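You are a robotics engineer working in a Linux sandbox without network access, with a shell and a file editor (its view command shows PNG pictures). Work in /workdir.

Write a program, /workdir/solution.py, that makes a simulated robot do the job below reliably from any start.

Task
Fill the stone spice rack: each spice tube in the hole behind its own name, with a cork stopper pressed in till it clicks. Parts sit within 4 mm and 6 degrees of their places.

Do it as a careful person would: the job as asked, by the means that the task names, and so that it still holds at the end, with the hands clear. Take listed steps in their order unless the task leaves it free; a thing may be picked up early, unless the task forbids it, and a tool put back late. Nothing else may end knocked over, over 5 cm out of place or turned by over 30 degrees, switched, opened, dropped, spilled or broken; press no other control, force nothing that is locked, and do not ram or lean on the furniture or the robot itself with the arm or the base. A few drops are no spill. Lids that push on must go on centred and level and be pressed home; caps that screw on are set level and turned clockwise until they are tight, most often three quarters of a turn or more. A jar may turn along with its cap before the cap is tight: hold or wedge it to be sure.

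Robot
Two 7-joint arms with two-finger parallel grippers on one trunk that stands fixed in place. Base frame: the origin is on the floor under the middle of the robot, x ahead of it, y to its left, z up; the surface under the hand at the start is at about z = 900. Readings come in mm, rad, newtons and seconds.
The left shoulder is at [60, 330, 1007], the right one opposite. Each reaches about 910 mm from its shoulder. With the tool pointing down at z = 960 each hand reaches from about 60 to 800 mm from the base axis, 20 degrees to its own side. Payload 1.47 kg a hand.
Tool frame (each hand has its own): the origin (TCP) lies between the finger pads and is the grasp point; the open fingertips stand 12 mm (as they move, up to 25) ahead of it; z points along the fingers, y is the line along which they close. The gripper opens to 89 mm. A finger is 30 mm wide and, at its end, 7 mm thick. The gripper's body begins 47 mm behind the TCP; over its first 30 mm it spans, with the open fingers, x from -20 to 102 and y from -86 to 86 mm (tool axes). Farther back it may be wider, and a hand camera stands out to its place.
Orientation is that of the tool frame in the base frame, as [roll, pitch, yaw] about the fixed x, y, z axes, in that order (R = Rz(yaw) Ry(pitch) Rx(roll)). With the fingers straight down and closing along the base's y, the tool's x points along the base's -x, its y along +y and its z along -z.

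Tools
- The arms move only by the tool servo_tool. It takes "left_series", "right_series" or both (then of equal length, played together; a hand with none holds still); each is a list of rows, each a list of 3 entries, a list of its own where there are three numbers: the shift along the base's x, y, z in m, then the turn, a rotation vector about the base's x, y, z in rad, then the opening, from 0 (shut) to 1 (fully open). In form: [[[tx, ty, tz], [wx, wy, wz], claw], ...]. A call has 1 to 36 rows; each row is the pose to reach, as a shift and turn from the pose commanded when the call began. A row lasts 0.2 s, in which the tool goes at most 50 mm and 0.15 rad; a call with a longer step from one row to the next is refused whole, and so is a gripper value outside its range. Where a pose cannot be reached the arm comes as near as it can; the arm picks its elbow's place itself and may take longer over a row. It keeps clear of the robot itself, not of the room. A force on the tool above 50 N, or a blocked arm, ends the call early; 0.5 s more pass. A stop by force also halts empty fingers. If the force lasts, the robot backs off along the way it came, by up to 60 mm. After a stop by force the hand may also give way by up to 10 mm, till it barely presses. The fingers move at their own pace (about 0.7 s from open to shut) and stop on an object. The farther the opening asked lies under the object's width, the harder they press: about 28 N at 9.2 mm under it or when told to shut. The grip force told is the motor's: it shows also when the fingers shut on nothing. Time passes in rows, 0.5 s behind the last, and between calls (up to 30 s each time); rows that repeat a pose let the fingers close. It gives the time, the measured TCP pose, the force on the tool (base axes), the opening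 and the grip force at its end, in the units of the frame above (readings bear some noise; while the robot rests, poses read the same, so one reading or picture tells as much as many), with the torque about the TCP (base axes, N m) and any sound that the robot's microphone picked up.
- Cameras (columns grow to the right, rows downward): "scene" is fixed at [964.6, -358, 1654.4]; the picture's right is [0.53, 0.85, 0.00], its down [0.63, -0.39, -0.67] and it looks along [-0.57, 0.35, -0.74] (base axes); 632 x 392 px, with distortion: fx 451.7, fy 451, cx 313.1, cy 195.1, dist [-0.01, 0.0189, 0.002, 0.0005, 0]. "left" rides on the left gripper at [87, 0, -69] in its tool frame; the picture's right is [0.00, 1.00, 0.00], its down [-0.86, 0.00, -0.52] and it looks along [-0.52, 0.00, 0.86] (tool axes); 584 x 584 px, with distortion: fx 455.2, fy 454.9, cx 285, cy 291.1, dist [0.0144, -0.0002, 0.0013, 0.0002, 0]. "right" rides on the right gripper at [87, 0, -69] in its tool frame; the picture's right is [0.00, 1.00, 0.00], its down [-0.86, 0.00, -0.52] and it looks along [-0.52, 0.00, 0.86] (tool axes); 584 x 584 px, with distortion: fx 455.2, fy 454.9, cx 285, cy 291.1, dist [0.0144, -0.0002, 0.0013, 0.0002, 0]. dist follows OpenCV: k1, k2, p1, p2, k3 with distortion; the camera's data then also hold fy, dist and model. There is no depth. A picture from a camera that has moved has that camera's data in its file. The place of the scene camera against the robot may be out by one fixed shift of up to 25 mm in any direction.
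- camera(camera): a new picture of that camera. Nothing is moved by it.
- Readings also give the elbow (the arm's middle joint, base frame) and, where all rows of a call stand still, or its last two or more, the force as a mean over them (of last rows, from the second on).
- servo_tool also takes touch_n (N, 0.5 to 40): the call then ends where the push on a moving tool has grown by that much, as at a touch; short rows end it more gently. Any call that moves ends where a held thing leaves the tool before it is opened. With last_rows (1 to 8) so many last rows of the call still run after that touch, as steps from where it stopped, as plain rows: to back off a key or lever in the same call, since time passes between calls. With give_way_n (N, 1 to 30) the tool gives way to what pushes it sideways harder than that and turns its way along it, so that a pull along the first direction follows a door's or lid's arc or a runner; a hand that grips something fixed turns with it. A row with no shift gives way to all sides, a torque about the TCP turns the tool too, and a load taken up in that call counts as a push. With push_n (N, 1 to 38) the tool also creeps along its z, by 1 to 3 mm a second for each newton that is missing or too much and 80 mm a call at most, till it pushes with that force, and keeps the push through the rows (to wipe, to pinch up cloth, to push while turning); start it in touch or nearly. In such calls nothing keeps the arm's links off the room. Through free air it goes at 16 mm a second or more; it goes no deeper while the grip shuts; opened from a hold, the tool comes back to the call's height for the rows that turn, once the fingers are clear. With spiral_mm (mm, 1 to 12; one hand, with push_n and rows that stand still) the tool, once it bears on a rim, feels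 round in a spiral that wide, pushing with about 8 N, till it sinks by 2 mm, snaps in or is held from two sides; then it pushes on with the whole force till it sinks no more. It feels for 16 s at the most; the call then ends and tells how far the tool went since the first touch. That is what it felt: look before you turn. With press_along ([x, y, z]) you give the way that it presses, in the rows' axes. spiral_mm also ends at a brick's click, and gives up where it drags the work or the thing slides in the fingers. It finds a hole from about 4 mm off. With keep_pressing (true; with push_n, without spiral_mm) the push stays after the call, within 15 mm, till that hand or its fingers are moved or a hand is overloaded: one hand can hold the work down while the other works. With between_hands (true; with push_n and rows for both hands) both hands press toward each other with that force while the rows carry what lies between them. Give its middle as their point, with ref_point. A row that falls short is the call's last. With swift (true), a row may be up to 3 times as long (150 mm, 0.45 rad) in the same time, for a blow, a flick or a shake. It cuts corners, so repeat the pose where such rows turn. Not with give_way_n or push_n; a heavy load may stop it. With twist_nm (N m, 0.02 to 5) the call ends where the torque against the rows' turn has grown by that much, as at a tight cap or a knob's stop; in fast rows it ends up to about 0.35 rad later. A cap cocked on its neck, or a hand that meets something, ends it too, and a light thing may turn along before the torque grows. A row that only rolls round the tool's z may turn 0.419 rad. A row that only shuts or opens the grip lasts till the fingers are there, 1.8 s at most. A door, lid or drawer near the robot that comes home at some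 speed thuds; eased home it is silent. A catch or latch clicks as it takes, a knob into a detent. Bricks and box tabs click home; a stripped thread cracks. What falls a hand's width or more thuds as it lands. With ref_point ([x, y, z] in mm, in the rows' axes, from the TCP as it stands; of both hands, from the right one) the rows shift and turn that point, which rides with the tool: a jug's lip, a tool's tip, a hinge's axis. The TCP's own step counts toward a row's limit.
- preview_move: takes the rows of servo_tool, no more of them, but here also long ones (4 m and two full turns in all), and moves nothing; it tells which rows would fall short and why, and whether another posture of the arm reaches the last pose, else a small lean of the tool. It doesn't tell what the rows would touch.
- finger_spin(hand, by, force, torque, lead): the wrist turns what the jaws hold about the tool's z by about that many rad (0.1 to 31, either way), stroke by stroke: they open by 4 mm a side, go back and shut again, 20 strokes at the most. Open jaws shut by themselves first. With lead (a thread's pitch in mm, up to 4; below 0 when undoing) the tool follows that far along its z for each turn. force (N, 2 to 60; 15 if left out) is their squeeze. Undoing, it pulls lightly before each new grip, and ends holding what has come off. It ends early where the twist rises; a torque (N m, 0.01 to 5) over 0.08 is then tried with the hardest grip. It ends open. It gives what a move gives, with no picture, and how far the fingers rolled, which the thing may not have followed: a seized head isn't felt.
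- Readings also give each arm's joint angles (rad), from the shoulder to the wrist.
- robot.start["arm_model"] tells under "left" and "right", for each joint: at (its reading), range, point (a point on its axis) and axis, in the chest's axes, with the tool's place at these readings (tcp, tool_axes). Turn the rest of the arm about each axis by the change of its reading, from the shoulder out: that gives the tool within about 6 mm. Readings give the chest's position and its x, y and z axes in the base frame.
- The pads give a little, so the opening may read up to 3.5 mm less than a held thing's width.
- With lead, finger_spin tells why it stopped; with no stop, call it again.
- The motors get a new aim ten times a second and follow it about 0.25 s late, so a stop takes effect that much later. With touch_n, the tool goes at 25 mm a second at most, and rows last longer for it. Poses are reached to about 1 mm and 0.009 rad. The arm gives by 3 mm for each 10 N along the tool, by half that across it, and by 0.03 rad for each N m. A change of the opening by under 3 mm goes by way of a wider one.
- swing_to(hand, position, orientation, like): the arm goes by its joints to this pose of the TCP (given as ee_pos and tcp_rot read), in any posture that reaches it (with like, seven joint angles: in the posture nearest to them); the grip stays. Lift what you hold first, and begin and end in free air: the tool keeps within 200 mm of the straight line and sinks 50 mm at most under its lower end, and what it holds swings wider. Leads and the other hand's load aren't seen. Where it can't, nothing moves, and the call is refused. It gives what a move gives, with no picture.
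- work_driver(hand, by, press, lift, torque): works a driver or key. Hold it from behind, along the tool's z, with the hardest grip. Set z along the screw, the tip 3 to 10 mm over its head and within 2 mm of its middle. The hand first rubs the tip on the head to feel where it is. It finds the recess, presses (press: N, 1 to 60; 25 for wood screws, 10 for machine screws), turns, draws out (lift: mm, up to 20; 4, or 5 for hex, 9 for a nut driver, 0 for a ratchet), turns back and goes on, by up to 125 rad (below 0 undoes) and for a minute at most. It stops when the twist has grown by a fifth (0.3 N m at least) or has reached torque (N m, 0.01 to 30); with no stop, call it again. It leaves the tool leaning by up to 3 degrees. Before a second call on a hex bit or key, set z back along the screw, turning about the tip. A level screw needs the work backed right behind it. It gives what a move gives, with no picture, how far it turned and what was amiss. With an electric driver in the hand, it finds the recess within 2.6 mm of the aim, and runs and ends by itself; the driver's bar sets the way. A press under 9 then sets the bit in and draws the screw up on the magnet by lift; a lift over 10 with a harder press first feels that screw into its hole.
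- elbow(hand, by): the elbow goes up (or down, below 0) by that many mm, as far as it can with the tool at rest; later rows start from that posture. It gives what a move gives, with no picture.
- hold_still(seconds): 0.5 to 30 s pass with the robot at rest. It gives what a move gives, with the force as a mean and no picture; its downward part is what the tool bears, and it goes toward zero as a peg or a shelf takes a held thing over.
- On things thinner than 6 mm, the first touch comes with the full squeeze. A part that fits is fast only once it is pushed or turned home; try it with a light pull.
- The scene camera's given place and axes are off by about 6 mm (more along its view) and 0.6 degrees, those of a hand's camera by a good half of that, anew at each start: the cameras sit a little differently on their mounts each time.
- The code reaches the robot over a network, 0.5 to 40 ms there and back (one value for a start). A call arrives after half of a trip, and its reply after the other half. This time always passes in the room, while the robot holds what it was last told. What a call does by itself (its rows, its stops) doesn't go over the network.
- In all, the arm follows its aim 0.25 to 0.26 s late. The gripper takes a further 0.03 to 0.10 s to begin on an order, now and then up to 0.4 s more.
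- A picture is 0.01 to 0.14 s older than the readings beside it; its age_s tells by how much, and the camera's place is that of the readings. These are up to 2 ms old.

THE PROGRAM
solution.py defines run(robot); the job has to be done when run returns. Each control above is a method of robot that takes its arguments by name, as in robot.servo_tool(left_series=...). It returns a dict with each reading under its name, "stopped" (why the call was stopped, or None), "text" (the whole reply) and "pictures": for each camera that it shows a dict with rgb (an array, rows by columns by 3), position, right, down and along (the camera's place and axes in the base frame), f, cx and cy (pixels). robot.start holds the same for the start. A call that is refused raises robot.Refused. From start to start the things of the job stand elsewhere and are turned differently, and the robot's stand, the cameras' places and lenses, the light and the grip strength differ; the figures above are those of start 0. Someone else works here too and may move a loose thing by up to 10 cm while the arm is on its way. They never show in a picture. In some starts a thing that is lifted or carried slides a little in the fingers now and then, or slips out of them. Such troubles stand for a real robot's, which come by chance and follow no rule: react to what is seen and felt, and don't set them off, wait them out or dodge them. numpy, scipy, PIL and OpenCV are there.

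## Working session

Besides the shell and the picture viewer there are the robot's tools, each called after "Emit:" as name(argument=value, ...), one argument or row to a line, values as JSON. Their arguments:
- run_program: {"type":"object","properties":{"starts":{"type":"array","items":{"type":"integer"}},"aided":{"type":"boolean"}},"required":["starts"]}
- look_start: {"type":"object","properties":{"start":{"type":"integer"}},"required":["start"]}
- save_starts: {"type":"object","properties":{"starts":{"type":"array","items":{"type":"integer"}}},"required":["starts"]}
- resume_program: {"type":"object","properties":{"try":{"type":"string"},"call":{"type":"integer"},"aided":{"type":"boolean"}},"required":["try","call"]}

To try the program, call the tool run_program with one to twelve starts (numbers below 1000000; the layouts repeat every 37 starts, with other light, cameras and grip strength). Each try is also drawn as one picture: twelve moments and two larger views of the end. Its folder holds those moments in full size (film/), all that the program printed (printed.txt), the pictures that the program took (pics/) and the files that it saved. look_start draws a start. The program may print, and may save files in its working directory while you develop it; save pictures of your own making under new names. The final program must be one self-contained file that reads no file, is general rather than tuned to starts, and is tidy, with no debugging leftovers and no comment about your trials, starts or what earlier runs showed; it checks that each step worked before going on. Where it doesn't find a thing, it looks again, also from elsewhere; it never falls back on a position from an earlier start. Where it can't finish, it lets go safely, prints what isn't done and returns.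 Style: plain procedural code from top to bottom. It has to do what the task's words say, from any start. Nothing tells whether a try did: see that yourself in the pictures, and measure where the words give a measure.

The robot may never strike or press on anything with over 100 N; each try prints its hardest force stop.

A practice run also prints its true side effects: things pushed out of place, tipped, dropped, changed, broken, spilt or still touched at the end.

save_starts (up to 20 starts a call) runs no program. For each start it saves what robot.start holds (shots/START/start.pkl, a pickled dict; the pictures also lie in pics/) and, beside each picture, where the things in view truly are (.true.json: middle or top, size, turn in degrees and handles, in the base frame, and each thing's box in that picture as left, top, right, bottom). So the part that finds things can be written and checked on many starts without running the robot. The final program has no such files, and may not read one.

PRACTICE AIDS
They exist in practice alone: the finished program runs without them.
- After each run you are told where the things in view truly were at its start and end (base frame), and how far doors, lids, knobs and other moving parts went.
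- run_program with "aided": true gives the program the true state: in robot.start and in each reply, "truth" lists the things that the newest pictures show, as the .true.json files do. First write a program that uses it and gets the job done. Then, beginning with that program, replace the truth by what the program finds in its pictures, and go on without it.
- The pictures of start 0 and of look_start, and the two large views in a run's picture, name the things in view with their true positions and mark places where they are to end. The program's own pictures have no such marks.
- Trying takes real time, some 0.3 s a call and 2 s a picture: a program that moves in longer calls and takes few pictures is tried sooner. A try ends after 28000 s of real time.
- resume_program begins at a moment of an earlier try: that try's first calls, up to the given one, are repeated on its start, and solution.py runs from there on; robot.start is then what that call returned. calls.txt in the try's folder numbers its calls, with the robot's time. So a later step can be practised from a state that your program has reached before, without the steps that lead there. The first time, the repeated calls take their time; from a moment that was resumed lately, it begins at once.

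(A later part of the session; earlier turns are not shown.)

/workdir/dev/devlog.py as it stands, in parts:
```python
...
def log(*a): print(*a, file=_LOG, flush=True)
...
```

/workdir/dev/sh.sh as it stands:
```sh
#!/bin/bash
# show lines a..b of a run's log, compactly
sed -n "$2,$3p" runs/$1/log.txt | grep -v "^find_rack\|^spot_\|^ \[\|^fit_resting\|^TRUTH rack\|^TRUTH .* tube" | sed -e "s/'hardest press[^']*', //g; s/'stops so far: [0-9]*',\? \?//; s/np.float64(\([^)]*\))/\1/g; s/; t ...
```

```bash
cd /workdir && dev/sh.sh 018_start300 890 899 170; dev/sh.sh 018_start300 949 960 170;  dev/sh.sh 018_start310 1461 1468 170; dev/sh.sh 018_start310 1534 1544 170; dev/sh.sh 018_start300 1134 1144 170; sed -n 282,627p runs/018_start310/log.txt | grep  "^refit\|^find_tubes\|^is_that\|^SETB\|^TRUTH.*tube\|^TRUTH a\|^plan" | cut -c1-110 | head -60
```

```text
FALLEN cork [463.82 -348.65 913.72] [0.86 -0.43 0.3 ] ('cork stopper', [465.0, -350.0, 914.0], -112.0, 73)
plan [10.93, 'right', -1.01, 0.0, 0.0]
 #551 r [494.8 -353. 1114.7] [-23.6 6. ] F [0.3, -0.8, -0.9] g 49.7 el [45 -329 1302] q [-0. -0.2 -0. 1.9 -0. 1.4 0.4] 
 #552 r [475.9 -350.5 1099.6] [-44.1 2.6] F [0.0, -0.8, -0.4] g 49.9 el [43 -327 1304] q [-0.1 -0.2 0. 1.9 -0. 1.4 0.7] 
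 #553 r [464.1 -349.7 1090.7] [-58.3 0. ] F [-0.7, -1.2, 0.2] g 49.9 el [40 -328 1303] q [-0.1 -0.3 0. 2. 0. 1.4 1. ] 
 #554 r T4 [463.5 -347.8 995.2] [-58.2 0. ] F [-0.3, 0.7, 0.8] g 49.6 el [41 -327 1305] q [-0.1 -0.2 0. 2.2 0. 1.2 1. ] 
 #555 r T4 [463.3 -347.3 927.7] [-57.7 0. ] F [0.0, 0.0, 0.0] g 50.0 el [60 -330 1306] q [-0.1 -0.2 0. 2.3 0. 1. 1. ] 
 #556 r [463.2 -347.3 927.6] [-57.7 0. ] F [-0.2, 0.4, 0.1] g 34.6 el [60 -330 1306] q [-0.1 -0.2 0. 2.3 0. 1. 1. ] 
 #557 r [463.2 -347.3 927.6] [-57.7 0. ] F [1.0, -0.7, 0.0] g 39.6 el [60 -330 1306] q [-0.1 -0.2 0. 2.3 0. 1. 1. ] 
SETBACK the fingers did not close on the part
plan [11.73, 'right', 2.13, 0.0, 0.0]
 #584 r [499.3 -350.9 1121.6] [25. 7.7] F [0.1, 0.6, 0.5] g 49.8 el [46 -341 1303] q [0.1 -0.2 -0.2 1.9 0. 1.4 -0.5] 
 #585 r [490.4 -353.2 1113. ] [52.5 5.1] F [0.1, 0.1, 1.0] g 49.8 el [54 -341 1304] q [0.1 -0.2 -0.2 1.8 0. 1.4 -1. ] 
 #586 r [479.2 -349.9 1102.6] [80.2 3.2] F [-0.7, -0.4, -0.2] g 49.8 el [54 -345 1305] q [0.2 -0.2 -0.2 1.9 0. 1.5 -1.4] 
 #587 r [470.4 -349.9 1097.9] [101.1 1.7] F [0.2, -0.3, -0.6] g 49.8 el [48 -342 1305] q [0.2 -0.2 -0.2 1.9 -0. 1.5 -1.8] 
 #588 r [462. -349.8 1089. ] [122.2 -0.1] F [0.1, 0.4, 0.7] g 49.8 el [37 -351 1304] q [0.3 -0.3 -0.3 2. -0.1 1.4 -2.1] 
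 #589 r T4 [461.6 -349.1 1020.7] [122.1 -0.1] F [-0.5, -0.4, -0.3] g 49.8 el [34 -351 1301] q [0.3 -0.3 -0.3 2.2 -0.1 1.2 -2.1] 
 #590 r T4 [462.3 -349.7 950.5] [122.1 -0. ] F [0.3, 0.2, 0.1] g 49.8 el [53 -346 1305] q [0.2 -0.2 -0.3 2.3 -0.1 1. -2.1] 
 #591 r T4 [462.2 -349.8 927.6] [121.8 0.1] F [0.8, -0.4, -0.1] g 49.8 el [60 -347 1303] q [0.2 -0.2 -0.3 2.3 -0.1 1. -2.1] 
 #592 r [462.3 -349.6 927.6] [121.8 0.1] F [0.2, -0.5, -0.5] g 34.3 el [60 -347 1303] q [0.2 -0.2 -0.3 2.3 -0.1 1. -2.1] 
 #593 r [462.3 -349.6 927.6] [121.8 0.1] F [-0.6, 0.6, 0.6] g 40.1 el [60 -347 1303] q [0.2 -0.2 -0.3 2.3 -0.1 1. -2.1] 
SETBACK the fingers did not close on the part
plan [11.29, 'right', -0.8, 0.1, 0.0]
 #840 r [538.8 -278.4 1109.5] [-19.9 7.7] F [-0.2, 0.1, -0.6] g 50.2 el [87 -326 1305] q [0.1 -0.1 0. 1.8 -0.1 1.4 0.5] 
 #841 r [516.8 -282.7 1090.3] [-46. 5.9] F [-0.3, 0.3, -0.1] g 50.2 el [78 -327 1304] q [0.1 -0.1 0. 1.8 -0.1 1.4 1. ] 
 #842 r T4 [515.8 -284.3 996.2] [-45.9 6.1] F [-0.1, -0.3, -0.1] g 50.2 el [82 -325 1305] q [0.1 -0.1 0. 2.1 -0.1 1.1 1. ] 
 #843 r T4 [516.4 -283.5 928.2] [-45.9 6.1] F [0.2, -0.3, 0.1] g 50.2 el [101 -323 1303] q [0.1 -0. 0. 2.2 -0.1 0.9 1. ] 
 #844 r [516.4 -283.4 928.3] [-45.9 6.1] F [-0.3, 0.1, -0.1] g 34.2 el [101 -323 1303] q [0.1 -0. 0. 2.2 -0.1 0.9 1. ] 
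 #845 r [516.4 -283.4 928.2] [-45.9 6.1] F [0.4, 0.0, 0.3] g 39.2 el [101 -323 1303] q [0.1 -0. 0. 2.2 -0.1 0.9 1. ] 
SETBACK the fingers did not close on the part
plan [11.74, 'right', 2.34, 0.0, 0.0]
 #882 r [547.2 -278.2 1120.1] [34.7 7.3] F [-0.2, 0.4, 0.0] g 49.6 el [101 -327 1301] q [0. -0. 0. 1.7 0.1 1.4 -0.5] 
 #883 r [538.3 -281.7 1110.8] [62.9 5.6] F [0.1, 0.3, 0.0] g 49.6 el [102 -327 1300] q [0. -0. 0. 1.7 0.1 1.4 -1. ] 
 #884 r [529.4 -283.5 1102.1] [91.5 2.9] F [0.3, 0.5, 0.6] g 49.6 el [109 -322 1302] q [0. -0. 0. 1.7 0.1 1.5 -1.5] 
 #885 r [521.8 -284.8 1094.5] [120.2 1.3] F [-0.2, 0.1, -0.9] g 49.6 el [102 -324 1304] q [0.1 -0. 0. 1.7 0. 1.5 -2. ] 
 #886 r [515.8 -287.7 1090.5] [133.5 -0.2] F [0.1, 0.2, -0.4] g 49.6 el [91 -324 1301] q [0.1 -0.1 0. 1.8 0. 1.4 -2.2] 
 #887 r T4 [514.9 -286.4 996.1] [134. -0.1] F [-0.1, 0.2, 0.3] g 49.6 el [94 -325 1304] q [0.1 -0.1 0. 2. 0. 1.2 -2.2] 
 #888 r T4 [516.5 -287.2 926.4] [134. -0.2] F [0.1, 0.0, 0.8] g 49.6 el [116 -325 1301] q [0.1 0. 0. 2.2 -0. 1. -2.2] 
 #889 r [516.5 -287.3 926.7] [134. -0.2] F [-0.6, 0.3, 0.5] g 34.1 el [116 -325 1301] q [0.1 0. 0. 2.2 -0. 1. -2.2] 
 #890 r [516.5 -287.2 926.6] [134. -0.2] F [0.5, 0.5, -0.1] g 39.6 el [116 -325 1301] q [0.1 0. 0. 2.2 -0. 1. -2.2] 
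SETBACK the fingers did not close on the part
plan [15.55, 'right', -0.73, 0.63, 0.0]
 #694 r [474.9 -353.9 1112.4] [-20.2 21.2] F [0.0, 0.1, -0.6] g 49.1 el [-31 -338 1290] q [0.1 -0.5 -0. 2.2 -0.2 1.1 0.4] 
 #695 r [450.1 -348.8 1096.4] [-36.7 32.2] F [0.4, 0.6, 0.5] g 49.1 el [-74 -318 1271] q [-0. -0.6 0.1 2.4 -0.3 1. 0.9] 
 #696 r [442.5 -345.3 1089.7] [-42.3 35.9] F [0.2, -0.4, 0.4] g 49.1 el [-81 -304 1267] q [-0.1 -0.7 0.2 2.5 -0.4 1. 1. ] 
 #697 r T4 [444.1 -343.5 976.1] [-41.8 35.9] F [-0.4, -0.4, -0.1] g 49.1 el [-59 -295 1280] q [-0.2 -0.6 0.3 2.7 -0.5 0.6 1.2] 
 #698 r T4 [444.7 -346.7 931.2] [-42.3 35.9] F [0.2, 0.0, 0.4] g 49.1 el [-34 -285 1285] q [-0.3 -0.5 0.4 2.8 -0.6 0.5 1.3] 
 #699 r [445. -346.6 931.2] [-42.3 36. ] F [-0.9, -0.4, 1.9] g 30.5 el [-33 -288 1288] q [-0.3 -0.5 0.4 2.8 -0.6 0.5 1.3] 
putting 0.4 [36. -14.]
putting 0.0 [36. 14.]
putting 0.4 [36. 6.]
putting 0.3 [36. 2.]
SETBACK a part slipped out of the fingers
find_tubes 0 6 0
find_tubes 4 6 17.568481791075357
find_tubes 4 6 17.568481791075353
find_tubes 6 6 21.65998004211812
TRUTH orange peel tube [524.6 336.9 908. ] [ 0.6 -0.1] 
TRUTH cloves tube [582.6 353.6 908. ] [-0.4 -0.4] 
TRUTH cinnamon tube [530.2 383.9 908. ] [ 0.2 -1.1] 
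TRUTH allspice tube [569.9 103.1 900. ] [-50.1 225.1] 
TRUTH star anise tube [536.1 431.7 908. ] [ 0.1 -0.3] 
TRUTH cardamom tube [594.6 448.8 908. ] [-0.4 -0.2] 
plan [0.04, 0.54, -0.38, 'allspice', 'left', None]
refit allspice [ 0.3  -0.75  0.  ] 0.37
SETBACK a part is no longer where it was
find_tubes 0 6 0
find_tubes 5 6 21.977312613211577
find_tubes 5 6 22.04671591931061
find_tubes 6 6 0.39596128828348043
find_tubes 6 6 0.39596128828348043
find_tubes 6 6 0.27828716242485285
find_tubes 6 6 0.3803829017593898
find_tubes 6 6 14.721545082112861
TRUTH star anise tube [536.2 432.  908. ] [0.2 0. ] 
TRUTH cardamom tube [594.8 449.1 908. ] [-0.2  0.1] 
TRUTH cloves tube [582.6 353.6 908. ] [-0.4 -0.4] 
TRUTH orange peel tube [524.6 336.6 908. ] [ 0.6 -0.4] 
TRUTH cinnamon tube [609.4  78.9 900. ] [  79.4 -306.1] 
TRUTH allspice tube [578.1  94.1 900. ] [-41.9 216.1] 
plan [2.22, 0.44, -0.59, 'allspice', 'left', None]
refit allspice [-0.19 -1.82 -0.  ] 0.37
SETBACK a part is no longer where it was
find_tubes 0 6 0
find_tubes 4 6 20.052334303715703
find_tubes 6 6 0.6932091584549909
find_tubes 6 6 4.536551693888725
find_tubes 6 6 8.3658722191024
find_tubes 6 6 8.3658722191024
find_tubes 6 6 8.3658722191024
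find_tubes 6 6 8.3658722191024
TRUTH star anise tube [536.2 431.5 908. ] [ 0.2 -0.5] 
TRUTH orange peel tube [524.5 336.3 908. ] [ 0.5 -0.7] 
TRUTH allspice tube [664.6  72.5 900. ] [ 44.6 194.5] 
TRUTH cinnamon tube [530.3 383.5 908. ] [ 0.3 -1.5] 
TRUTH cardamom tube [603.7 101.8 900. ] [   8.7 -347.2] 
TRUTH cloves tube [582.6 353.3 908. ] [-0.4 -0.7] 
plan [0.04, 0.54, -0.38, 'allspice', 'left', None]
refit allspice [-0.67  1.2  -0.  ] 0.15
SETBACK a part is no longer where it was
find_tubes 0 6 0
find_tubes 2 6 14.293519220332122
find_tubes 3 6 22.57041032021812
find_tubes 6 6 0.17615676058409235
find_tubes 6 6 0.31696435885965
find_tubes 6 6 0.519262120224468
find_tubes 6 6 0.7292036138202889
find_tubes 6 6 0.7292036138202889
SETBACK the tubes can't be told apart
```

```bash
cd /workdir && for r in 304 306 308 314 320; do for n in $(grep -n "held up" runs/018_start$r/log.txt | cut -d: -f1); do echo "== $r $n"; dev/sh.sh 018_start$r $((n-14)) $((n-1)) 330 | grep -v "^putting" | tail -4 | sed -e 's/ F \[[^]]*\] g [0-9.]*//; s/hand out of reach, approached as far as the arm can//'; sed -n 1,${n}p runs/018_start$r/log.txt | grep "^plan" | tail -1; done; done; grep -n leant runs/018_start304/log.txt | cut -c1-500
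```

```text
== 304 882
 #529 l [599.8 -70.4 1089. ] [24.9 14.2] el [257 156 1146] q [-2.3 -1. 2.3 0.4 0.5 1.8 1. ] ['left : row 1 (row 1: the arm is stretched; short by 9.0 mm and 0.105 rad)']
 #530 l [601. -67.8 1088.9] [26.4 13.6] el [257 154 1146] q [-2.3 -1. 2.3 0.4 0.5 1.8 1. ] ['left : row 1 (row 1: the arm is stretched; short by 9.0 mm and 0.087 rad)']
 #531 l [600.9 -65.5 1087.8] [26.4 13.4] el [264 161 1140] q [-2.3 -1. 2.3 0.3 0.5 1.8 1. ] ['left : row 1 (row 1: the arm is stretched; short by 11.0 mm and 0.122 rad)']
 #532 l [606.7 -54.4 1086.9] [33. 9.8] el [258 166 1156] q [-2.3 -0.9 2.5 0.4 0.4 1.7 1.1] ['left : row 2 (row 2: the arm is stretched; short by 14.0 mm and 0.14 rad)']
plan [2.33, 'left', -0.6, 0.84, -1.27]
== 306 701
 #424 r [561.4 65.9 1102.7] [132.7 -19.6] el [240 -138 1147] q [0.8 0.9 0.1 0.3 -0.4 1.9 -1.6] ['right : row 1 (row 1: the arm is stretched; short by 7.0 mm and 0.105 rad)']
 #425 r [559.9 63.3 1107.4] [129.3 -17.9] el [242 -143 1152] q [0.8 0.9 0.1 0.3 -0.4 1.9 -1.6] ['right : row 1 (row 1: the arm is stretched; short by 7.0 mm and 0.07 rad)']
 #426 r [558.6 63.4 1108.1] [128.8 -17.9] el [245 -140 1150] q [0.8 0.9 0.1 0.3 -0.4 1.9 -1.5] ['right : row 1 (row 1: the arm is stretched; short by 9.0 mm and 0.122 rad)']
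 #427 r [557.1 61.5 1109.7] [125.6 -16. ] el [235 -154 1171] q [0.8 0.8 0. 0.5 -0.3 1.9 -1.5] ['right : row 1 (row 1: the arm is stretched; short by 6.0 mm and 0.07 rad)']
plan [2.45, 'right', 0.51, 0.84, -1.27]
== 306 931
 #551 r [544.9 42.6 1103.5] [116.9 -18.9] el [244 -147 1155] q [0.8 0.9 -0.1 0.4 -0.3 2. -1.4] ['right : row 1 (row 1: the arm is stretched; short by 10.0 mm and 0.105 rad)']
 #552 r [544.8 42.2 1105.2] [115.4 -18.1] el [243 -143 1145] q [0.8 0.9 -0.1 0.3 -0.2 2. -1.4] ['right : row 1 (row 1: the arm is stretched; short by 9.0 mm and 0.087 rad)']
 #553 r [544.4 41.6 1105.3] [114.9 -17.9] el [240 -151 1160] q [0.8 0.9 -0.1 0.4 -0.2 2. -1.4] ['right : row 1 (row 1: the arm is stretched; short by 10.0 mm and 0.122 rad)']
 #554 r [544. 42.9 1110.2] [112. -16.1] el [246 -151 1157] q [0.8 0.9 -0.1 0.3 -0.2 2. -1.3] ['right : row 1 (row 1: the arm is stretched; short by 7.0 mm and 0.07 rad)']
plan [1.86, 'right', 0.11, 0.84, -1.27]
== 308 444
 #270 l [438.1 -181. 1140.7] [33.1 48.8] el [144 81 1143] q [1.1 0.9 0.5 0.4 -1.3 2. 1.6] ['left : row 2 (row 2: the arm is stretched; short by 9.0 mm and 0.14 rad)']
 #271 l [438.1 -180.5 1139.8] [33.4 48.3] el [144 81 1143] q [1.1 0.9 0.5 0.4 -1.3 2. 1.6] ['left : row 1 (row 1: the arm is stretched; short by 8.0 mm and 0.122 rad)']
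 #272 l [437.7 -179.5 1139.2] [33.6 48.2] el [143 78 1143] q [1.2 0.9 0.5 0.4 -1.3 2. 1.6] ['left : row 1 (row 1: the arm is stretched; short by 7.0 mm and 0.122 rad)']
 #273 l [437.1 -178.9 1139.7] [33.7 47.6] el [145 81 1141] q [1.1 0.9 0.5 0.4 -1.3 2. 1.6] ['left : row 1 (row 1: the arm is stretched; short by 7.0 mm and 0.122 rad)']
plan [6.03, 'left', 0.52, 0.94, -1.57]
== 314 1026
 #604 r [604.3 -58.5 1113.5] [1.6 -2.5] el [277 -217 1175] q [0.6 0.8 -0.5 0.4 0.4 2. 0.3] ['right : row 5 (row 5: the arm is stretched; short by 4.0 mm and 0.122 rad)']
 #605 r [601.4 -61.4 1111.7] [-1.5 -3.9] el [290 -222 1164] q [0.5 0.9 -0.5 0.3 0.4 2. 0.4] ['right : row 1 (row 1: the arm is stretched; short by 2.0 mm and 0.052 rad)']
 #606 r [597.5 -62.9 1109.8] [-4.3 -5.4] el [291 -222 1163] q [0.5 0.9 -0.5 0.4 0.4 2. 0.5] ['right : row 1 (row 1: the arm is stretched; short by 1.0 mm and 0.052 rad)']
 #607 r [595.3 -62.9 1106.5] [-6.1 -6.2] el [296 -224 1158] q [0.5 0.9 -0.4 0.3 0.4 2.1 0.5] ['right : row 1 (row 1: the arm is stretched; short by 3.0 mm and 0.087 rad)']
plan [1.86, 'right', -0.73, -0.42, 1.4]
== 320 1234
 #768 r T4 [523.6 -279.9 974.7] [6.2 18.1] el [47 -330 1303] q [0.1 -0.2 0. 2.4 0. 0.7 -0. ] 
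 #769 r T4 [524.3 -281.1 956.8] [6.1 18.3] el [56 -330 1303] q [0.1 -0.2 0. 2.4 0. 0.6 -0. ] ["stopped in row 6 (right hand): TOUCH
 #770 r T4 [524.2 -281.3 956.8] [5.9 18.3] el [56 -330 1303] q [0.1 -0.2 0. 2.4 0. 0.6 -0. ] ["stopped in row 2 (right hand): TOUCH
 #771 r T4 [523.8 -281.1 956.7] [6.1 18. ] el [54 -329 1306] q [0.1 -0.2 0. 2.4 -0. 0.6 0. ] ["stopped in row 3 (right hand): TOUCH
plan [0.02, 'right', 0.06, 0.31, 0.0]
919:  #561 t762.9 servo l  [ 517.6  278.7 1180.2] [20.6 20.9] F [0.5, -0.8, 0.3] g 36.7 el [  75  434 1286] q [-1.8  0.5  2.3  1.8 -0.6  1.4  0.9] ['the left forearm leant on something, up to 41 N', 'hardest press of base, trunk or arm so far: 32 N', 'stops so far: 1', 'stopped in row 4 (left hand): the arm was blocked (forearm on something outside); the commanded pose is now the measured one']
1386:  #833 t1120.3 servo l  [ 514.1  275.8 1181. ] [18.2 22.2] F [-1.1, -0.2, -0.1] g 36.7 el [  68  434 1284] q [-1.9  0.5  2.4  1.8 -0.6  1.4  0.9] ['the left forearm leant on something, up to 68 N', 'hardest press of base, trunk or arm so far: 65 N', 'stops so far: 2', 'stopped in row 2 (left hand): the arm was blocked (forearm on something outside); the commanded pose is now the measured one']
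```

```bash
cd /workdir && dev/sh.sh 018_start304 866 925 150 | sed -e 's/ F \[[^]]*\]//; s/hand out of reach, approached as far as the arm can//' | grep -v "^TRUTH\|^find\|^looks"; echo ...; dev/sh.sh 018_start304 1378 1395 150 | sed -e 's/ F \[[^]]*\]//'
```

```text
 #518 l [495.3 213.8 1173.6] [-8.6 35. ] g 49.5 el [-51 273 1277] q [-0.3 -0.6 0.4 2.2 0.3 0.9 -0.1] 
 #519 l [508.3 83. 1145.3] [-17.4 39.5] g 49.5 el [-25 273 1286] q [-0.3 -0.5 0.7 2.2 0.3 0.7 0. ] 
 #520 l [523.5 -43.3 1117.2] [-25.8 44. ] g 49.5 el [43 268 1297] q [-0.5 -0.2 1.1 2. 0. 0.4 0.2] 
 #521 l [537.1 -168.9 1090.5] [-34.3 47.7] g 49.5 el [86 193 1269] q [-1.5 -0.4 2.2 1.8 0.2 0.3 0.1] 
 #522 l T4 [537. -171.3 972.1] [-34.8 47.8] g 49.5 el [106 160 1246] q [-1.6 -0.5 2.4 1.9 0.4 0. -0. ] 
 #523 l T4 [538. -170.4 929.9] [-34.8 48.2] g 49.5 el [124 152 1238] q [-1.8 -0.5 2.6 1.9 0.4 -0.1 -0.1] 
 #524 l [538. -170.3 929.9] [-34.8 48.2] g 31.3 el [124 152 1238] q [-1.8 -0.5 2.6 1.9 0.4 -0.1 -0.1] 
putting 1.5 [-24.77 94. ]
 #525 l [538. -170.7 1090.9] [-34.8 48.2] g 31.3 el [89 195 1271] q [-1.5 -0.4 2.2 1.8 0.3 0.3 0.1] 
 #526 l [582.8 -99.9 1090.3] [8.4 24. ] g 31.3 el [149 131 1208] q [-1.8 -0.7 2.1 1.1 0.4 1.3 0.7] 
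 #527 l [598.9 -74.2 1090.4] [23.4 15.1] g 31.3 el [255 152 1149] q [-2.2 -1. 2.3 0.4 0.5 1.8 0.9] ['left hand out of reach, approa
 #528 l [599.4 -72.2 1090.1] [24.4 14.7] g 31.3 el [254 154 1148] q [-2.2 -1. 2.3 0.4 0.5 1.8 1. ] ['left hand out of reach, appro
 #529 l [599.8 -70.4 1089. ] [24.9 14.2] g 31.3 el [257 156 1146] q [-2.3 -1. 2.3 0.4 0.5 1.8 1. ] ['left hand out of reach, approa
 #530 l [601. -67.8 1088.9] [26.4 13.6] g 31.3 el [257 154 1146] q [-2.3 -1. 2.3 0.4 0.5 1.8 1. ] ['left hand out of reach, approac
 #531 l [600.9 -65.5 1087.8] [26.4 13.4] g 31.3 el [264 161 1140] q [-2.3 -1. 2.3 0.3 0.5 1.8 1. ] ['left hand out of reach, approa
 #532 l [606.7 -54.4 1086.9] [33. 9.8] g 31.3 el [258 166 1156] q [-2.3 -0.9 2.5 0.4 0.4 1.7 1.1] ['left hand out of reach, approa
SETBACK the left hand was held up on its way
 #533 l [590.6 -40.6 1090.6] [33. 9.9] g 31.3 el [203 154 1203] q [-2.1 -0.7 2.3 0.8 0.4 1.6 1. ] 
 #534 l [534.8 150.2 1146.3] [16.6 -7.4] g 31.3 el [174 239 1266] q [-2.2 -0.4 2.2 1.1 0.4 1.9 0.4] 
 #535 l [501.4 264.3 1175.6] [6.7 -17.8] g 31.3 el [198 271 1266] q [-2.4 -0.4 2.2 1. 0.3 2.2 0.1] 
 #536 l [479.2 339.6 1201.7] [-0.1 -24.8] g 31.3 el [241 296 1244] q [-2.7 -0.5 2.2 0.7 0.3 2.4 -0.3] 
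 #537 r [520.6 -377.6 1208.1] [3.8 31. ] g 35.7 el [-6 -323 1297] q [-0.1 -0.4 -0. 2. 0.1 1.1 -0.2] 
 #538 r [558.3 -303.5 1215.2] [8.5 30.6] g 35.7 el [27 -320 1301] q [-0.1 -0.3 0.1 1.8 0.1 1.1 -0.2] 
 #539 r [599.8 -231.8 1222.2] [12.6 31. ] g 35.7 el [76 -320 1304] q [-0. -0.1 0.2 1.7 0.1 1.1 -0.1] 
 #540 r [638.9 -160.8 1235.1] [17.2 30.8] g 35.7 el [138 -313 1292] q [0. 0.1 0.3 1.4 -0. 1.1 -0. ] 
 #541 r [675.7 -87.8 1238.9] [21.6 31.1] g 35.7 el [206 -290 1262] q [0.2 0.4 0.3 1. -0.2 1.2 0.1] 
 #542 r [676.1 -87.6 1239.3] [21.5 31.2] g 35.7 el [206 -290 1262] q [0.2 0.4 0.3 1. -0.2 1.2 0.1] 
 PIC 90 right
putting 2.8 [-24.77 110. ]
 #544 r [618.6 -194.2 1225.9] [15.1 31.1] g 35.7 el [104 -318 1300] q [-0. -0. 0.2 1.5 0. 1.1 -0. ] 
 #545 r [578.2 -268.8 1220.7] [10.7 31.1] g 35.7 el [50 -324 1303] q [-0.1 -0.2 0.1 1.8 0.1 1.1 -0.1] 
 #546 r [538. -340.7 1211.7] [6.6 31.2] g 35.7 el [5 -320 1301] q [-0.1 -0.4 0. 1.9 0.1 1.1 -0.2] 
 #547 r [499.8 -414.5 1203.5] [2. 30.9] g 35.7 el [-23 -323 1292] q [-0.2 -0.5 -0.1 2. 0.1 1.1 -0.3] 
 #548 r [478.6 -450.1 1199.8] [0.2 30.9] g 35.7 el [-36 -319 1288] q [-0.2 -0.5 -0.1 2. 0.1 1.1 -0.3] 
 #549 l [515.2 283.5 1180. ] [20.7 -24.8] g 31.3 el [260 303 1224] q [-2.8 -0.6 2.2 0.6 0.7 2.5 0.2] 
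 #550 l [554.9 225. 1158.7] [41.2 -24.9] g 31.3 el [270 286 1220] q [-2.7 -0.7 2.2 0.7 0.9 2.3 0.7] 
 #551 l [591.4 170.5 1139.4] [61.7 -24.9] g 31.3 el [248 264 1226] q [-2.6 -0.6 2.2 0.9 0.9 2.1 1.1] 
 #552 l [639.9 95. 1112.2] [89.6 -24.6] g 31.3 el [232 218 1223] q [-2.4 -0.6 2.1 1. 1. 1.7 1.6] 
 #553 l [678. 37.8 1090.8] [109.6 -24.9] g 31.3 el [235 194 1205] q [-2.3 -0.7 2.1 1. 1. 1.5 2. ] 
 #554 l T4 [676.8 39.1 983. ] [110. -24.9] g 31.3 el [217 168 1201] q [-2.1 -0.8 2.1 1.3 1.1 1.3 1.8] 
 #555 l T4 [675.6 38. 953.3] [110.1 -24.6] g 31.3 el [214 162 1194] q [-2.1 -0.8 2.1 1.4 1.1 1.2 1.8] 
 #556 l T3 [675.9 37.9 941.2] [110.1 -24.6] g 31.3 el [217 159 1190] q [-2.1 -0.8 2.1 1.4 1.1 1.2 1.7] ["stopped in row 7 (left h
lower 901.6
 #557 l [675.8 37.9 941.1] [110.1 -24.6] g 36.7 el [217 159 1190] q [-2.1 -0.8 2.1 1.4 1.1 1.2 1.7] 
 #558 l [675.9 39.8 1089.3] [110.3 -24.5] g 36.7 el [231 190 1204] q [-2.2 -0.7 2.1 1. 1. 1.5 2. ] 
 #559 l [610.4 138.3 1127.5] [73.3 -6.1] g 36.7 el [231 217 1223] q [-2.3 -0.7 2.1 0.9 0.7 1.9 1.3] 
 #560 l [556.3 223.7 1157. ] [42.9 9.5] g 36.7 el [118 256 1289] q [-1.7 -0.2 1.8 1.4 0.1 1.5 0.9] 
 #561 l [517.6 278.7 1180.2] [20.6 20.9] g 36.7 el [75 434 1286] q [-1.8 0.5 2.3 1.8 -0.6 1.4 0.9] ['the left forearm leant on some
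 #562 r [500.6 -365.9 1212.1] [5.5 31. ] g 35.7 el [-24 -319 1292] q [-0.1 -0.5 -0. 2. 0.1 1.1 -0.3] []
 #563 r [518.4 -281.7 1226.5] [10.2 30.9] g 35.7 el [-8 -321 1297] q [-0.1 -0.4 0.1 1.9 0.1 1.1 -0.2] []
 #564 r [538.5 -197.2 1239. ] [15.5 31. ] g 35.7 el [27 -319 1302] q [-0. -0.3 0.2 1.8 0.1 1.1 -0.1] []
 #565 r [539.1 -196.7 1239.1] [15.5 31.1] g 35.7 el [26 -315 1304] q [-0. -0.3 0.2 1.8 0.1 1.1 -0.1] []
 PIC 91 right
...
lower 1005.4
 #828 r [580. -54.9 1037.3] [17.9 31.5] g 36.0 el [112 -305 1298] q [0.4 0. 0.1 2. -0.2 0.6 0.3] []
 #829 r [579.2 -56.2 1090.2] [17.9 31.5] g 36.0 el [98 -307 1300] q [0.4 -0. 0.1 1.9 -0.1 0.7 0.3] []
 #830 r [545.4 -138.3 1088.2] [17.9 30.9] g 36.0 el [41 -336 1303] q [0.4 -0.2 0. 2.2 -0. 0.7 0.1] []
 #831 r [545.6 -138. 1088.2] [17.8 30.9] g 36.0 el [41 -336 1303] q [0.4 -0.2 0. 2.2 -0.1 0.7 0.1] []
 PIC 139 right
check_rack [0.29 0.44 -0. ] 1.0 120
is_seated [-0.19 0.34 -0. ] 0.9
 #833 l [514.1 275.8 1181. ] [18.2 22.2] g 36.7 el [68 434 1284] q [-1.9 0.5 2.4 1.8 -0.6 1.4 0.9] ['the left forearm leant on so
 #834 r [529.7 -214.2 1117.1] [13.6 31.2] g 36.0 el [3 -353 1296] q [0.3 -0.4 -0.1 2.2 -0. 0.8 0. ] []
 #835 r [519.7 -254.1 1130.6] [11. 30.5] g 36.0 el [-14 -352 1296] q [0.3 -0.4 -0.1 2.2 -0. 0.8 0. ] []
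 #836 r [514.4 -295.8 1143.4] [9.1 31.1] g 36.0 el [-27 -358 1290] q [0.2 -0.5 -0.1 2.2 -0. 0.9 -0.1] []
 #837 r [504. -333.1 1158.9] [6.4 30.9] g 36.0 el [-34 -363 1287] q [0.2 -0.5 -0.2 2.2 -0.1 0.9 -0.1] []
 #838 r [497.6 -370.3 1170.6] [4.7 30.8] g 36.0 el [-39 -362 1284] q [0.2 -0.5 -0.2 2.1 -0.1 1. -0.1] []
 #839 r [485.5 -412. 1185.4] [2.3 31.4] g 36.0 el [-45 -361 1282] q [0.1 -0.6 -0.3 2.1 -0.1 1. -0.2] []
 #840 r [478.3 -450.9 1201.2] [0. 30.7] g 36.0 el [-44 -361 1286] q [0.1 -0.5 -0.3 2. -0.1 1.1 -0.2] []
```

```bash
cd /workdir && cat > /tmp/t3.py <<'E'
import glob,re,numpy as np
for f in sorted(glob.glob('runs/01[6-8]*/log.txt')):
    R={'l':[],'r':[]}; ne=0
    for i,l in enumerate(open(f)):
        m=re.match(r'  #(\d+) t[\d.]+ (\w+) ([lr]) .*el \[([^]]*)\] q \[([^]]*)\]',l)
        if m:
            R[m[3]].append([int(m[1])]+[float(x) for x in m[4].split()]+[float(x) for x in m[5].split()]); ne+=m[2]=='elbow'
    L=np.array(R['l'][2:]); Q=np.array(R['r'][2:])
    print(f[5:-8].replace('start',''),'Lmax',L[:,2].max(),'q3',L[L[:,2].argmax(),6],'n>400',(L[:,2]>400).sum(),'Rmin',Q[:,2].min(),'flip%',round(100*(abs(L[:,6])>1.4).mean()),round(100*(abs(Q[:,6])>1.4).mean()),'elbow calls',ne)
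E
python /tmp/t3.py; cat /tmp/t39.out | wc -l
```

```text
016_194 Lmax 434.0 q3 -0.5 n>400 12 Rmin -387.0 flip% 0 0 elbow calls 11
016_195 Lmax 393.0 q3 0.6 n>400 0 Rmin -402.0 flip% 1 0 elbow calls 8
016_196 Lmax 346.0 q3 0.1 n>400 0 Rmin -389.0 flip% 0 0 elbow calls 4
016_197 Lmax 380.0 q3 -0.2 n>400 0 Rmin -395.0 flip% 0 0 elbow calls 2
016_199 Lmax 373.0 q3 1.5 n>400 0 Rmin -397.0 flip% 1 0 elbow calls 7
016_201 Lmax 393.0 q3 1.1 n>400 0 Rmin -396.0 flip% 0 0 elbow calls 8
016_202 Lmax 431.0 q3 2.7 n>400 7 Rmin -400.0 flip% 10 0 elbow calls 14
016_204 Lmax 410.0 q3 2.1 n>400 4 Rmin -392.0 flip% 15 4 elbow calls 17
016_209 Lmax 347.0 q3 -0.1 n>400 0 Rmin -400.0 flip% 0 0 elbow calls 10
016_210 Lmax 413.0 q3 2.6 n>400 3 Rmin -379.0 flip% 14 0 elbow calls 10
016_216 Lmax 362.0 q3 0.1 n>400 0 Rmin -380.0 flip% 0 0 elbow calls 9
016_217 Lmax 352.0 q3 1.2 n>400 0 Rmin -387.0 flip% 0 0 elbow calls 5
017_198 Lmax 418.0 q3 2.8 n>400 3 Rmin -401.0 flip% 15 0 elbow calls 11
017_205 Lmax 436.0 q3 2.3 n>400 11 Rmin -402.0 flip% 20 0 elbow calls 20
017_211 Lmax 422.0 q3 -0.2 n>400 26 Rmin -394.0 flip% 9 0 elbow calls 14
017_213 Lmax 392.0 q3 -0.3 n>400 0 Rmin -393.0 flip% 0 0 elbow calls 4
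017_214 Lmax 384.0 q3 1.2 n>400 0 Rmin -406.0 flip% 0 0 elbow calls 12
017_215 Lmax 332.0 q3 0.1 n>400 0 Rmin -386.0 flip% 0 0 elbow calls 4
017_219 Lmax 406.0 q3 2.7 n>400 2 Rmin -407.0 flip% 27 0 elbow calls 22
017_220 Lmax 412.0 q3 -1.5 n>400 1 Rmin -387.0 flip% 15 0 elbow calls 12
017_221 Lmax 416.0 q3 2.7 n>400 5 Rmin -386.0 flip% 6 0 elbow calls 9
017_222 Lmax 434.0 q3 -0.1 n>400 6 Rmin -429.0 flip% 0 0 elbow calls 9
017_226 Lmax 407.0 q3 -0.4 n>400 4 Rmin -424.0 flip% 0 0 elbow calls 8
017_239 Lmax 420.0 q3 2.6 n>400 4 Rmin -396.0 flip% 19 0 elbow calls 24
018_239 Lmax 368.0 q3 0.6 n>400 0 Rmin -434.0 flip% 0 0 elbow calls 16
018_300 Lmax 433.0 q3 -0.3 n>400 10 Rmin -562.0 flip% 0 0 elbow calls 16
018_302 Lmax 428.0 q3 -0.5 n>400 7 Rmin -395.0 flip% 0 1 elbow calls 23
018_304 Lmax 434.0 q3 2.3 n>400 2 Rmin -434.0 flip% 16 0 elbow calls 8
018_306 Lmax 396.0 q3 0.6 n>400 0 Rmin -453.0 flip% 0 0 elbow calls 17
018_308 Lmax 364.0 q3 0.1 n>400 0 Rmin -443.0 flip% 0 0 elbow calls 17
018_310 Lmax 378.0 q3 0.7 n>400 0 Rmin -453.0 flip% 0 5 elbow calls 17
018_312 Lmax 397.0 q3 1.1 n>400 0 Rmin -393.0 flip% 0 1 elbow calls 7
018_314 Lmax 393.0 q3 -0.1 n>400 0 Rmin -474.0 flip% 0 0 elbow calls 26
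018_316 Lmax 383.0 q3 1.4 n>400 0 Rmin -400.0 flip% 1 1 elbow calls 19
018_318 Lmax 387.0 q3 -0.2 n>400 0 Rmin -400.0 flip% 0 0 elbow calls 13
018_320 Lmax 361.0 q3 0.2 n>400 0 Rmin -408.0 flip% 0 0 elbow calls 15
1
```

```bash
cd /workdir && cat > /tmp/t3.py <<'E'
import glob,re,numpy as np,json
for run in ['016_start194','016_start202','017_start205','017_start211','017_start222','018_start300']:
    f=f'runs/{run}/log.txt'; R=[]
    for i,l in enumerate(open(f)):
        m=re.match(r'  #(\d+) t[\d.]+ (\w+) l .*?(\[[^]]*\]) (\[[^]]*\]) F .* g ([\d.]+) el \[([^]]*)\] q \[([^]]*)\]',l)
        if m: R.append((int(m[1]),m[2],' '.join(m[3].split()),' '.join(m[4].split()),m[5],[int(x) for x in m[6].split()],' '.join(m[7].split()[:4])))
    k=max(range(2,len(R)),key=lambda k:R[k][5][1]); print(run)
    for r in R[k-4:k+3]: print('   ',*r)
W={}
for s in range(37):
    T=[t for f in glob.glob(f'shots/{s}/pics/*.true.json') for t in json.load(open(f)).get('things',[])] if isinstance(json.load(open(glob.glob(f'shots/{s}/pics/*.true.json')[0])),dict) else [t for f in glob.glob(f'shots/{s}/pics/*.true.json') for t in json.load(open(f))]
    W[s]=sorted({(t['centre'][0],t['centre'][1]) for t in T if 'stock pot' in t['name']})
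print(W)
E
python /tmp/t3.py
```

```text
016_start194
    221 servo [ 446.2 127.7 1090.7] [ 9. 28.8] 35.8 [-7, 367, 1300] 0.6 -0.4 0.1 2.3
    222 servo [ 454.4 162.7 1089.1] [-4.6 27.1] 35.8 [-17, 392, 1290] 0.6 -0.5 -0.1 2.3
    223 servo [ 458.4 190.9 1091.9] [-18.6 25.4] 35.8 [-18, 411, 1282] 0.7 -0.6 -0.3 2.3
    224 elbow [ 458.3 191. 1091.7] [-18.4 25.4] 35.8 [-18, 411, 1283] 0.7 -0.6 -0.3 2.3
    225 servo [ 464. 221.9 1091.6] [-32.2 23.8] 35.8 [-11, 434, 1280] 0.8 -0.6 -0.5 2.3
    226 elbow [ 464.1 221.8 1091.2] [-32.1 23.8] 35.8 [-19, 407, 1283] 0.6 -0.5 -0.3 2.3
    227 servo [ 469.1 254.8 1089.6] [-46.6 22. ] 35.8 [-8, 416, 1285] 0.7 -0.5 -0.5 2.2
016_start202
    542 elbow [ 490.3 118.5 1126.8] [-41.4 30.6] 36.4 [16, 374, 1299] -2.5 0.4 3. 2.2
    543 servo [ 489.9 154.5 1138.7] [-34.7 30.9] 36.4 [2, 391, 1294] -2.5 0.4 2.9 2.2
    544 servo [ 489.9 191.5 1151.4] [-27.5 30.8] 36.4 [-3, 411, 1287] -2.4 0.5 2.8 2.2
    545 elbow [ 489.9 190.7 1151.1] [-27.7 30.7] 36.4 [-4, 411, 1286] -2.4 0.5 2.8 2.2
    546 servo [ 487.3 229.3 1162.9] [-21.1 31.2] 36.4 [-8, 431, 1277] -2.4 0.6 2.7 2.2
    547 elbow [ 487.3 229.7 1162.9] [-20.8 31.2] 36.4 [-22, 406, 1284] -2.5 0.6 2.8 2.2
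    548 servo [ 484. 266.3 1174.2] [-14. 30.7] 36.4 [-29, 424, 1277] -2.5 0.6 2.8 2.2
017_start205
    516 servo [ 657.3 -228.6 1088.7] [-42. 42.9] 29.8 [277, 193, 1158] 0.4 0.9 0.7 0.8
    517 servo [ 579.3 -30.5 1089.8] [-43.9 43.3] 29.8 [162, 353, 1285] -0.8 0.3 1.4 2.
    518 servo [ 545.9 52.1 1089.9] [-44.5 42.8] 29.8 [124, 429, 1282] -1.4 0.5 2. 2.2
    519 elbow [ 546. 51.9 1089.8] [-44.5 42.8] 29.8 [99, 400, 1294] -1.6 0.3 2.2 2.2
    520 servo [ 530.5 94.1 1090.3] [-45.2 43. ] 29.8 [77, 436, 1287] -1.8 0.5 2.3 2.3
    521 elbow [ 530.1 93. 1090.5] [-45.3 42.9] 29.8 [52, 385, 1296] -2.2 0.3 2.6 2.3
    522 servo [ 516.9 131.4 1088.5] [-45.7 42.9] 29.8 [29, 413, 1289] -2.2 0.4 2.6 2.4
017_start211
    531 servo [ 393.3 153. 1039.2] [-26.2 24.9] 29.1 [-68, 399, 1266] 0.5 -0.7 0. 2.6
    532 servo [ 393.3 153. 1039.1] [-26.2 24.9] 36.0 [-68, 399, 1266] 0.5 -0.7 0. 2.6
    533 servo [ 393.9 154.1 1089.3] [-26.3 24.9] 36.0 [-70, 397, 1267] 0.5 -0.7 0. 2.4
    534 servo [ 391.5 197.4 1091. ] [-26.3 28. ] 36.0 [-95, 411, 1248] 0.5 -0.8 -0.1 2.5
    535 servo [ 391.4 236.3 1091.1] [-26.1 31.1] 36.0 [-117, 422, 1228] 0.4 -0.9 -0.2 2.6
    536 elbow [ 391.4 236.2 1091.2] [-26.1 31. ] 36.0 [-117, 422, 1228] 0.4 -0.9 -0.2 2.6
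    537 servo [ 391.4 236.2 1091.2] [-26.1 31. ] 36.0 [-117, 422, 1228] 0.4 -0.9 -0.2 2.6
017_start222
    296 servo [ 394.3 -43. 1001.4] [-48.7 26.8] 32.3 [55, 336, 1305] 0.8 -0.2 -0. 2.3
    297 servo [ 390. -38.1 1082.1] [-48.7 25.1] 32.3 [41, 350, 1305] 0.8 -0.3 0. 2.2
    298 servo [ 390.3 -38.2 1089.3] [-48.7 25.1] 32.3 [40, 353, 1305] 0.8 -0.3 0. 2.1
    299 servo [ 363.1 22.1 1089.8] [-48.7 29.3] 32.3 [-10, 406, 1285] 0.8 -0.5 -0. 2.4
    300 servo [ 351.4 53.5 1089.2] [-48.7 31. ] 32.3 [-37, 434, 1269] 0.8 -0.7 -0.1 2.5
    301 servo [ 351.5 53.3 1089.3] [-48.8 30.9] 32.3 [-37, 434, 1269] 0.8 -0.7 -0.1 2.5
    303 servo [ 379.6 86. 1089.5] [-42.6 29. ] 35.5 [-38, 425, 1271] 0.7 -0.6 -0.1 2.4
018_start300
    469 servo [ 429.4 94.5 1127.1] [12.4 30.6] 32.3 [12, 371, 1297] 0.7 -0.4 0. 2.1
    470 servo [ 436. 140.2 1139.9] [ 9.9 31.1] 32.3 [-6, 393, 1290] 0.7 -0.5 -0.1 2.2
    471 servo [ 444.5 179.4 1147.3] [ 7.7 31. ] 32.3 [-19, 409, 1284] 0.7 -0.6 -0.1 2.2
    472 servo [ 452.7 217.3 1164.7] [ 6. 31.2] 32.3 [-29, 416, 1276] 0.7 -0.6 -0.2 2.2
    473 servo [ 463.5 257.9 1176.2] [ 3.9 30.9] 32.3 [-30, 433, 1273] 0.7 -0.6 -0.3 2.2
    474 elbow [ 463.7 258.3 1176.1] [ 4.1 30.9] 32.3 [-48, 394, 1276] 0.5 -0.6 -0.2 2.2
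    475 servo [ 473.1 299.7 1188.4] [ 1.9 30.9] 32.3 [-44, 399, 1277] 0.5 -0.6 -0.2 2.1
{0: [], 1: [], 2: [], 3: [], 4: [], 5: [], 6: [], 7: [], 8: [], 9: [], 10: [], 11: [], 12: [], 13: [], 14: [], 15: [], 16: [], 17: [], 18: [], 19: [], 20: [], 21: [], 22: [], 23: [], 24: [], 25: [], 26: [], 27: [], 28: [], 29: [], 30: [], 31: [], 32: [], 33: [], 34: [], 35: [], 36: []}
```

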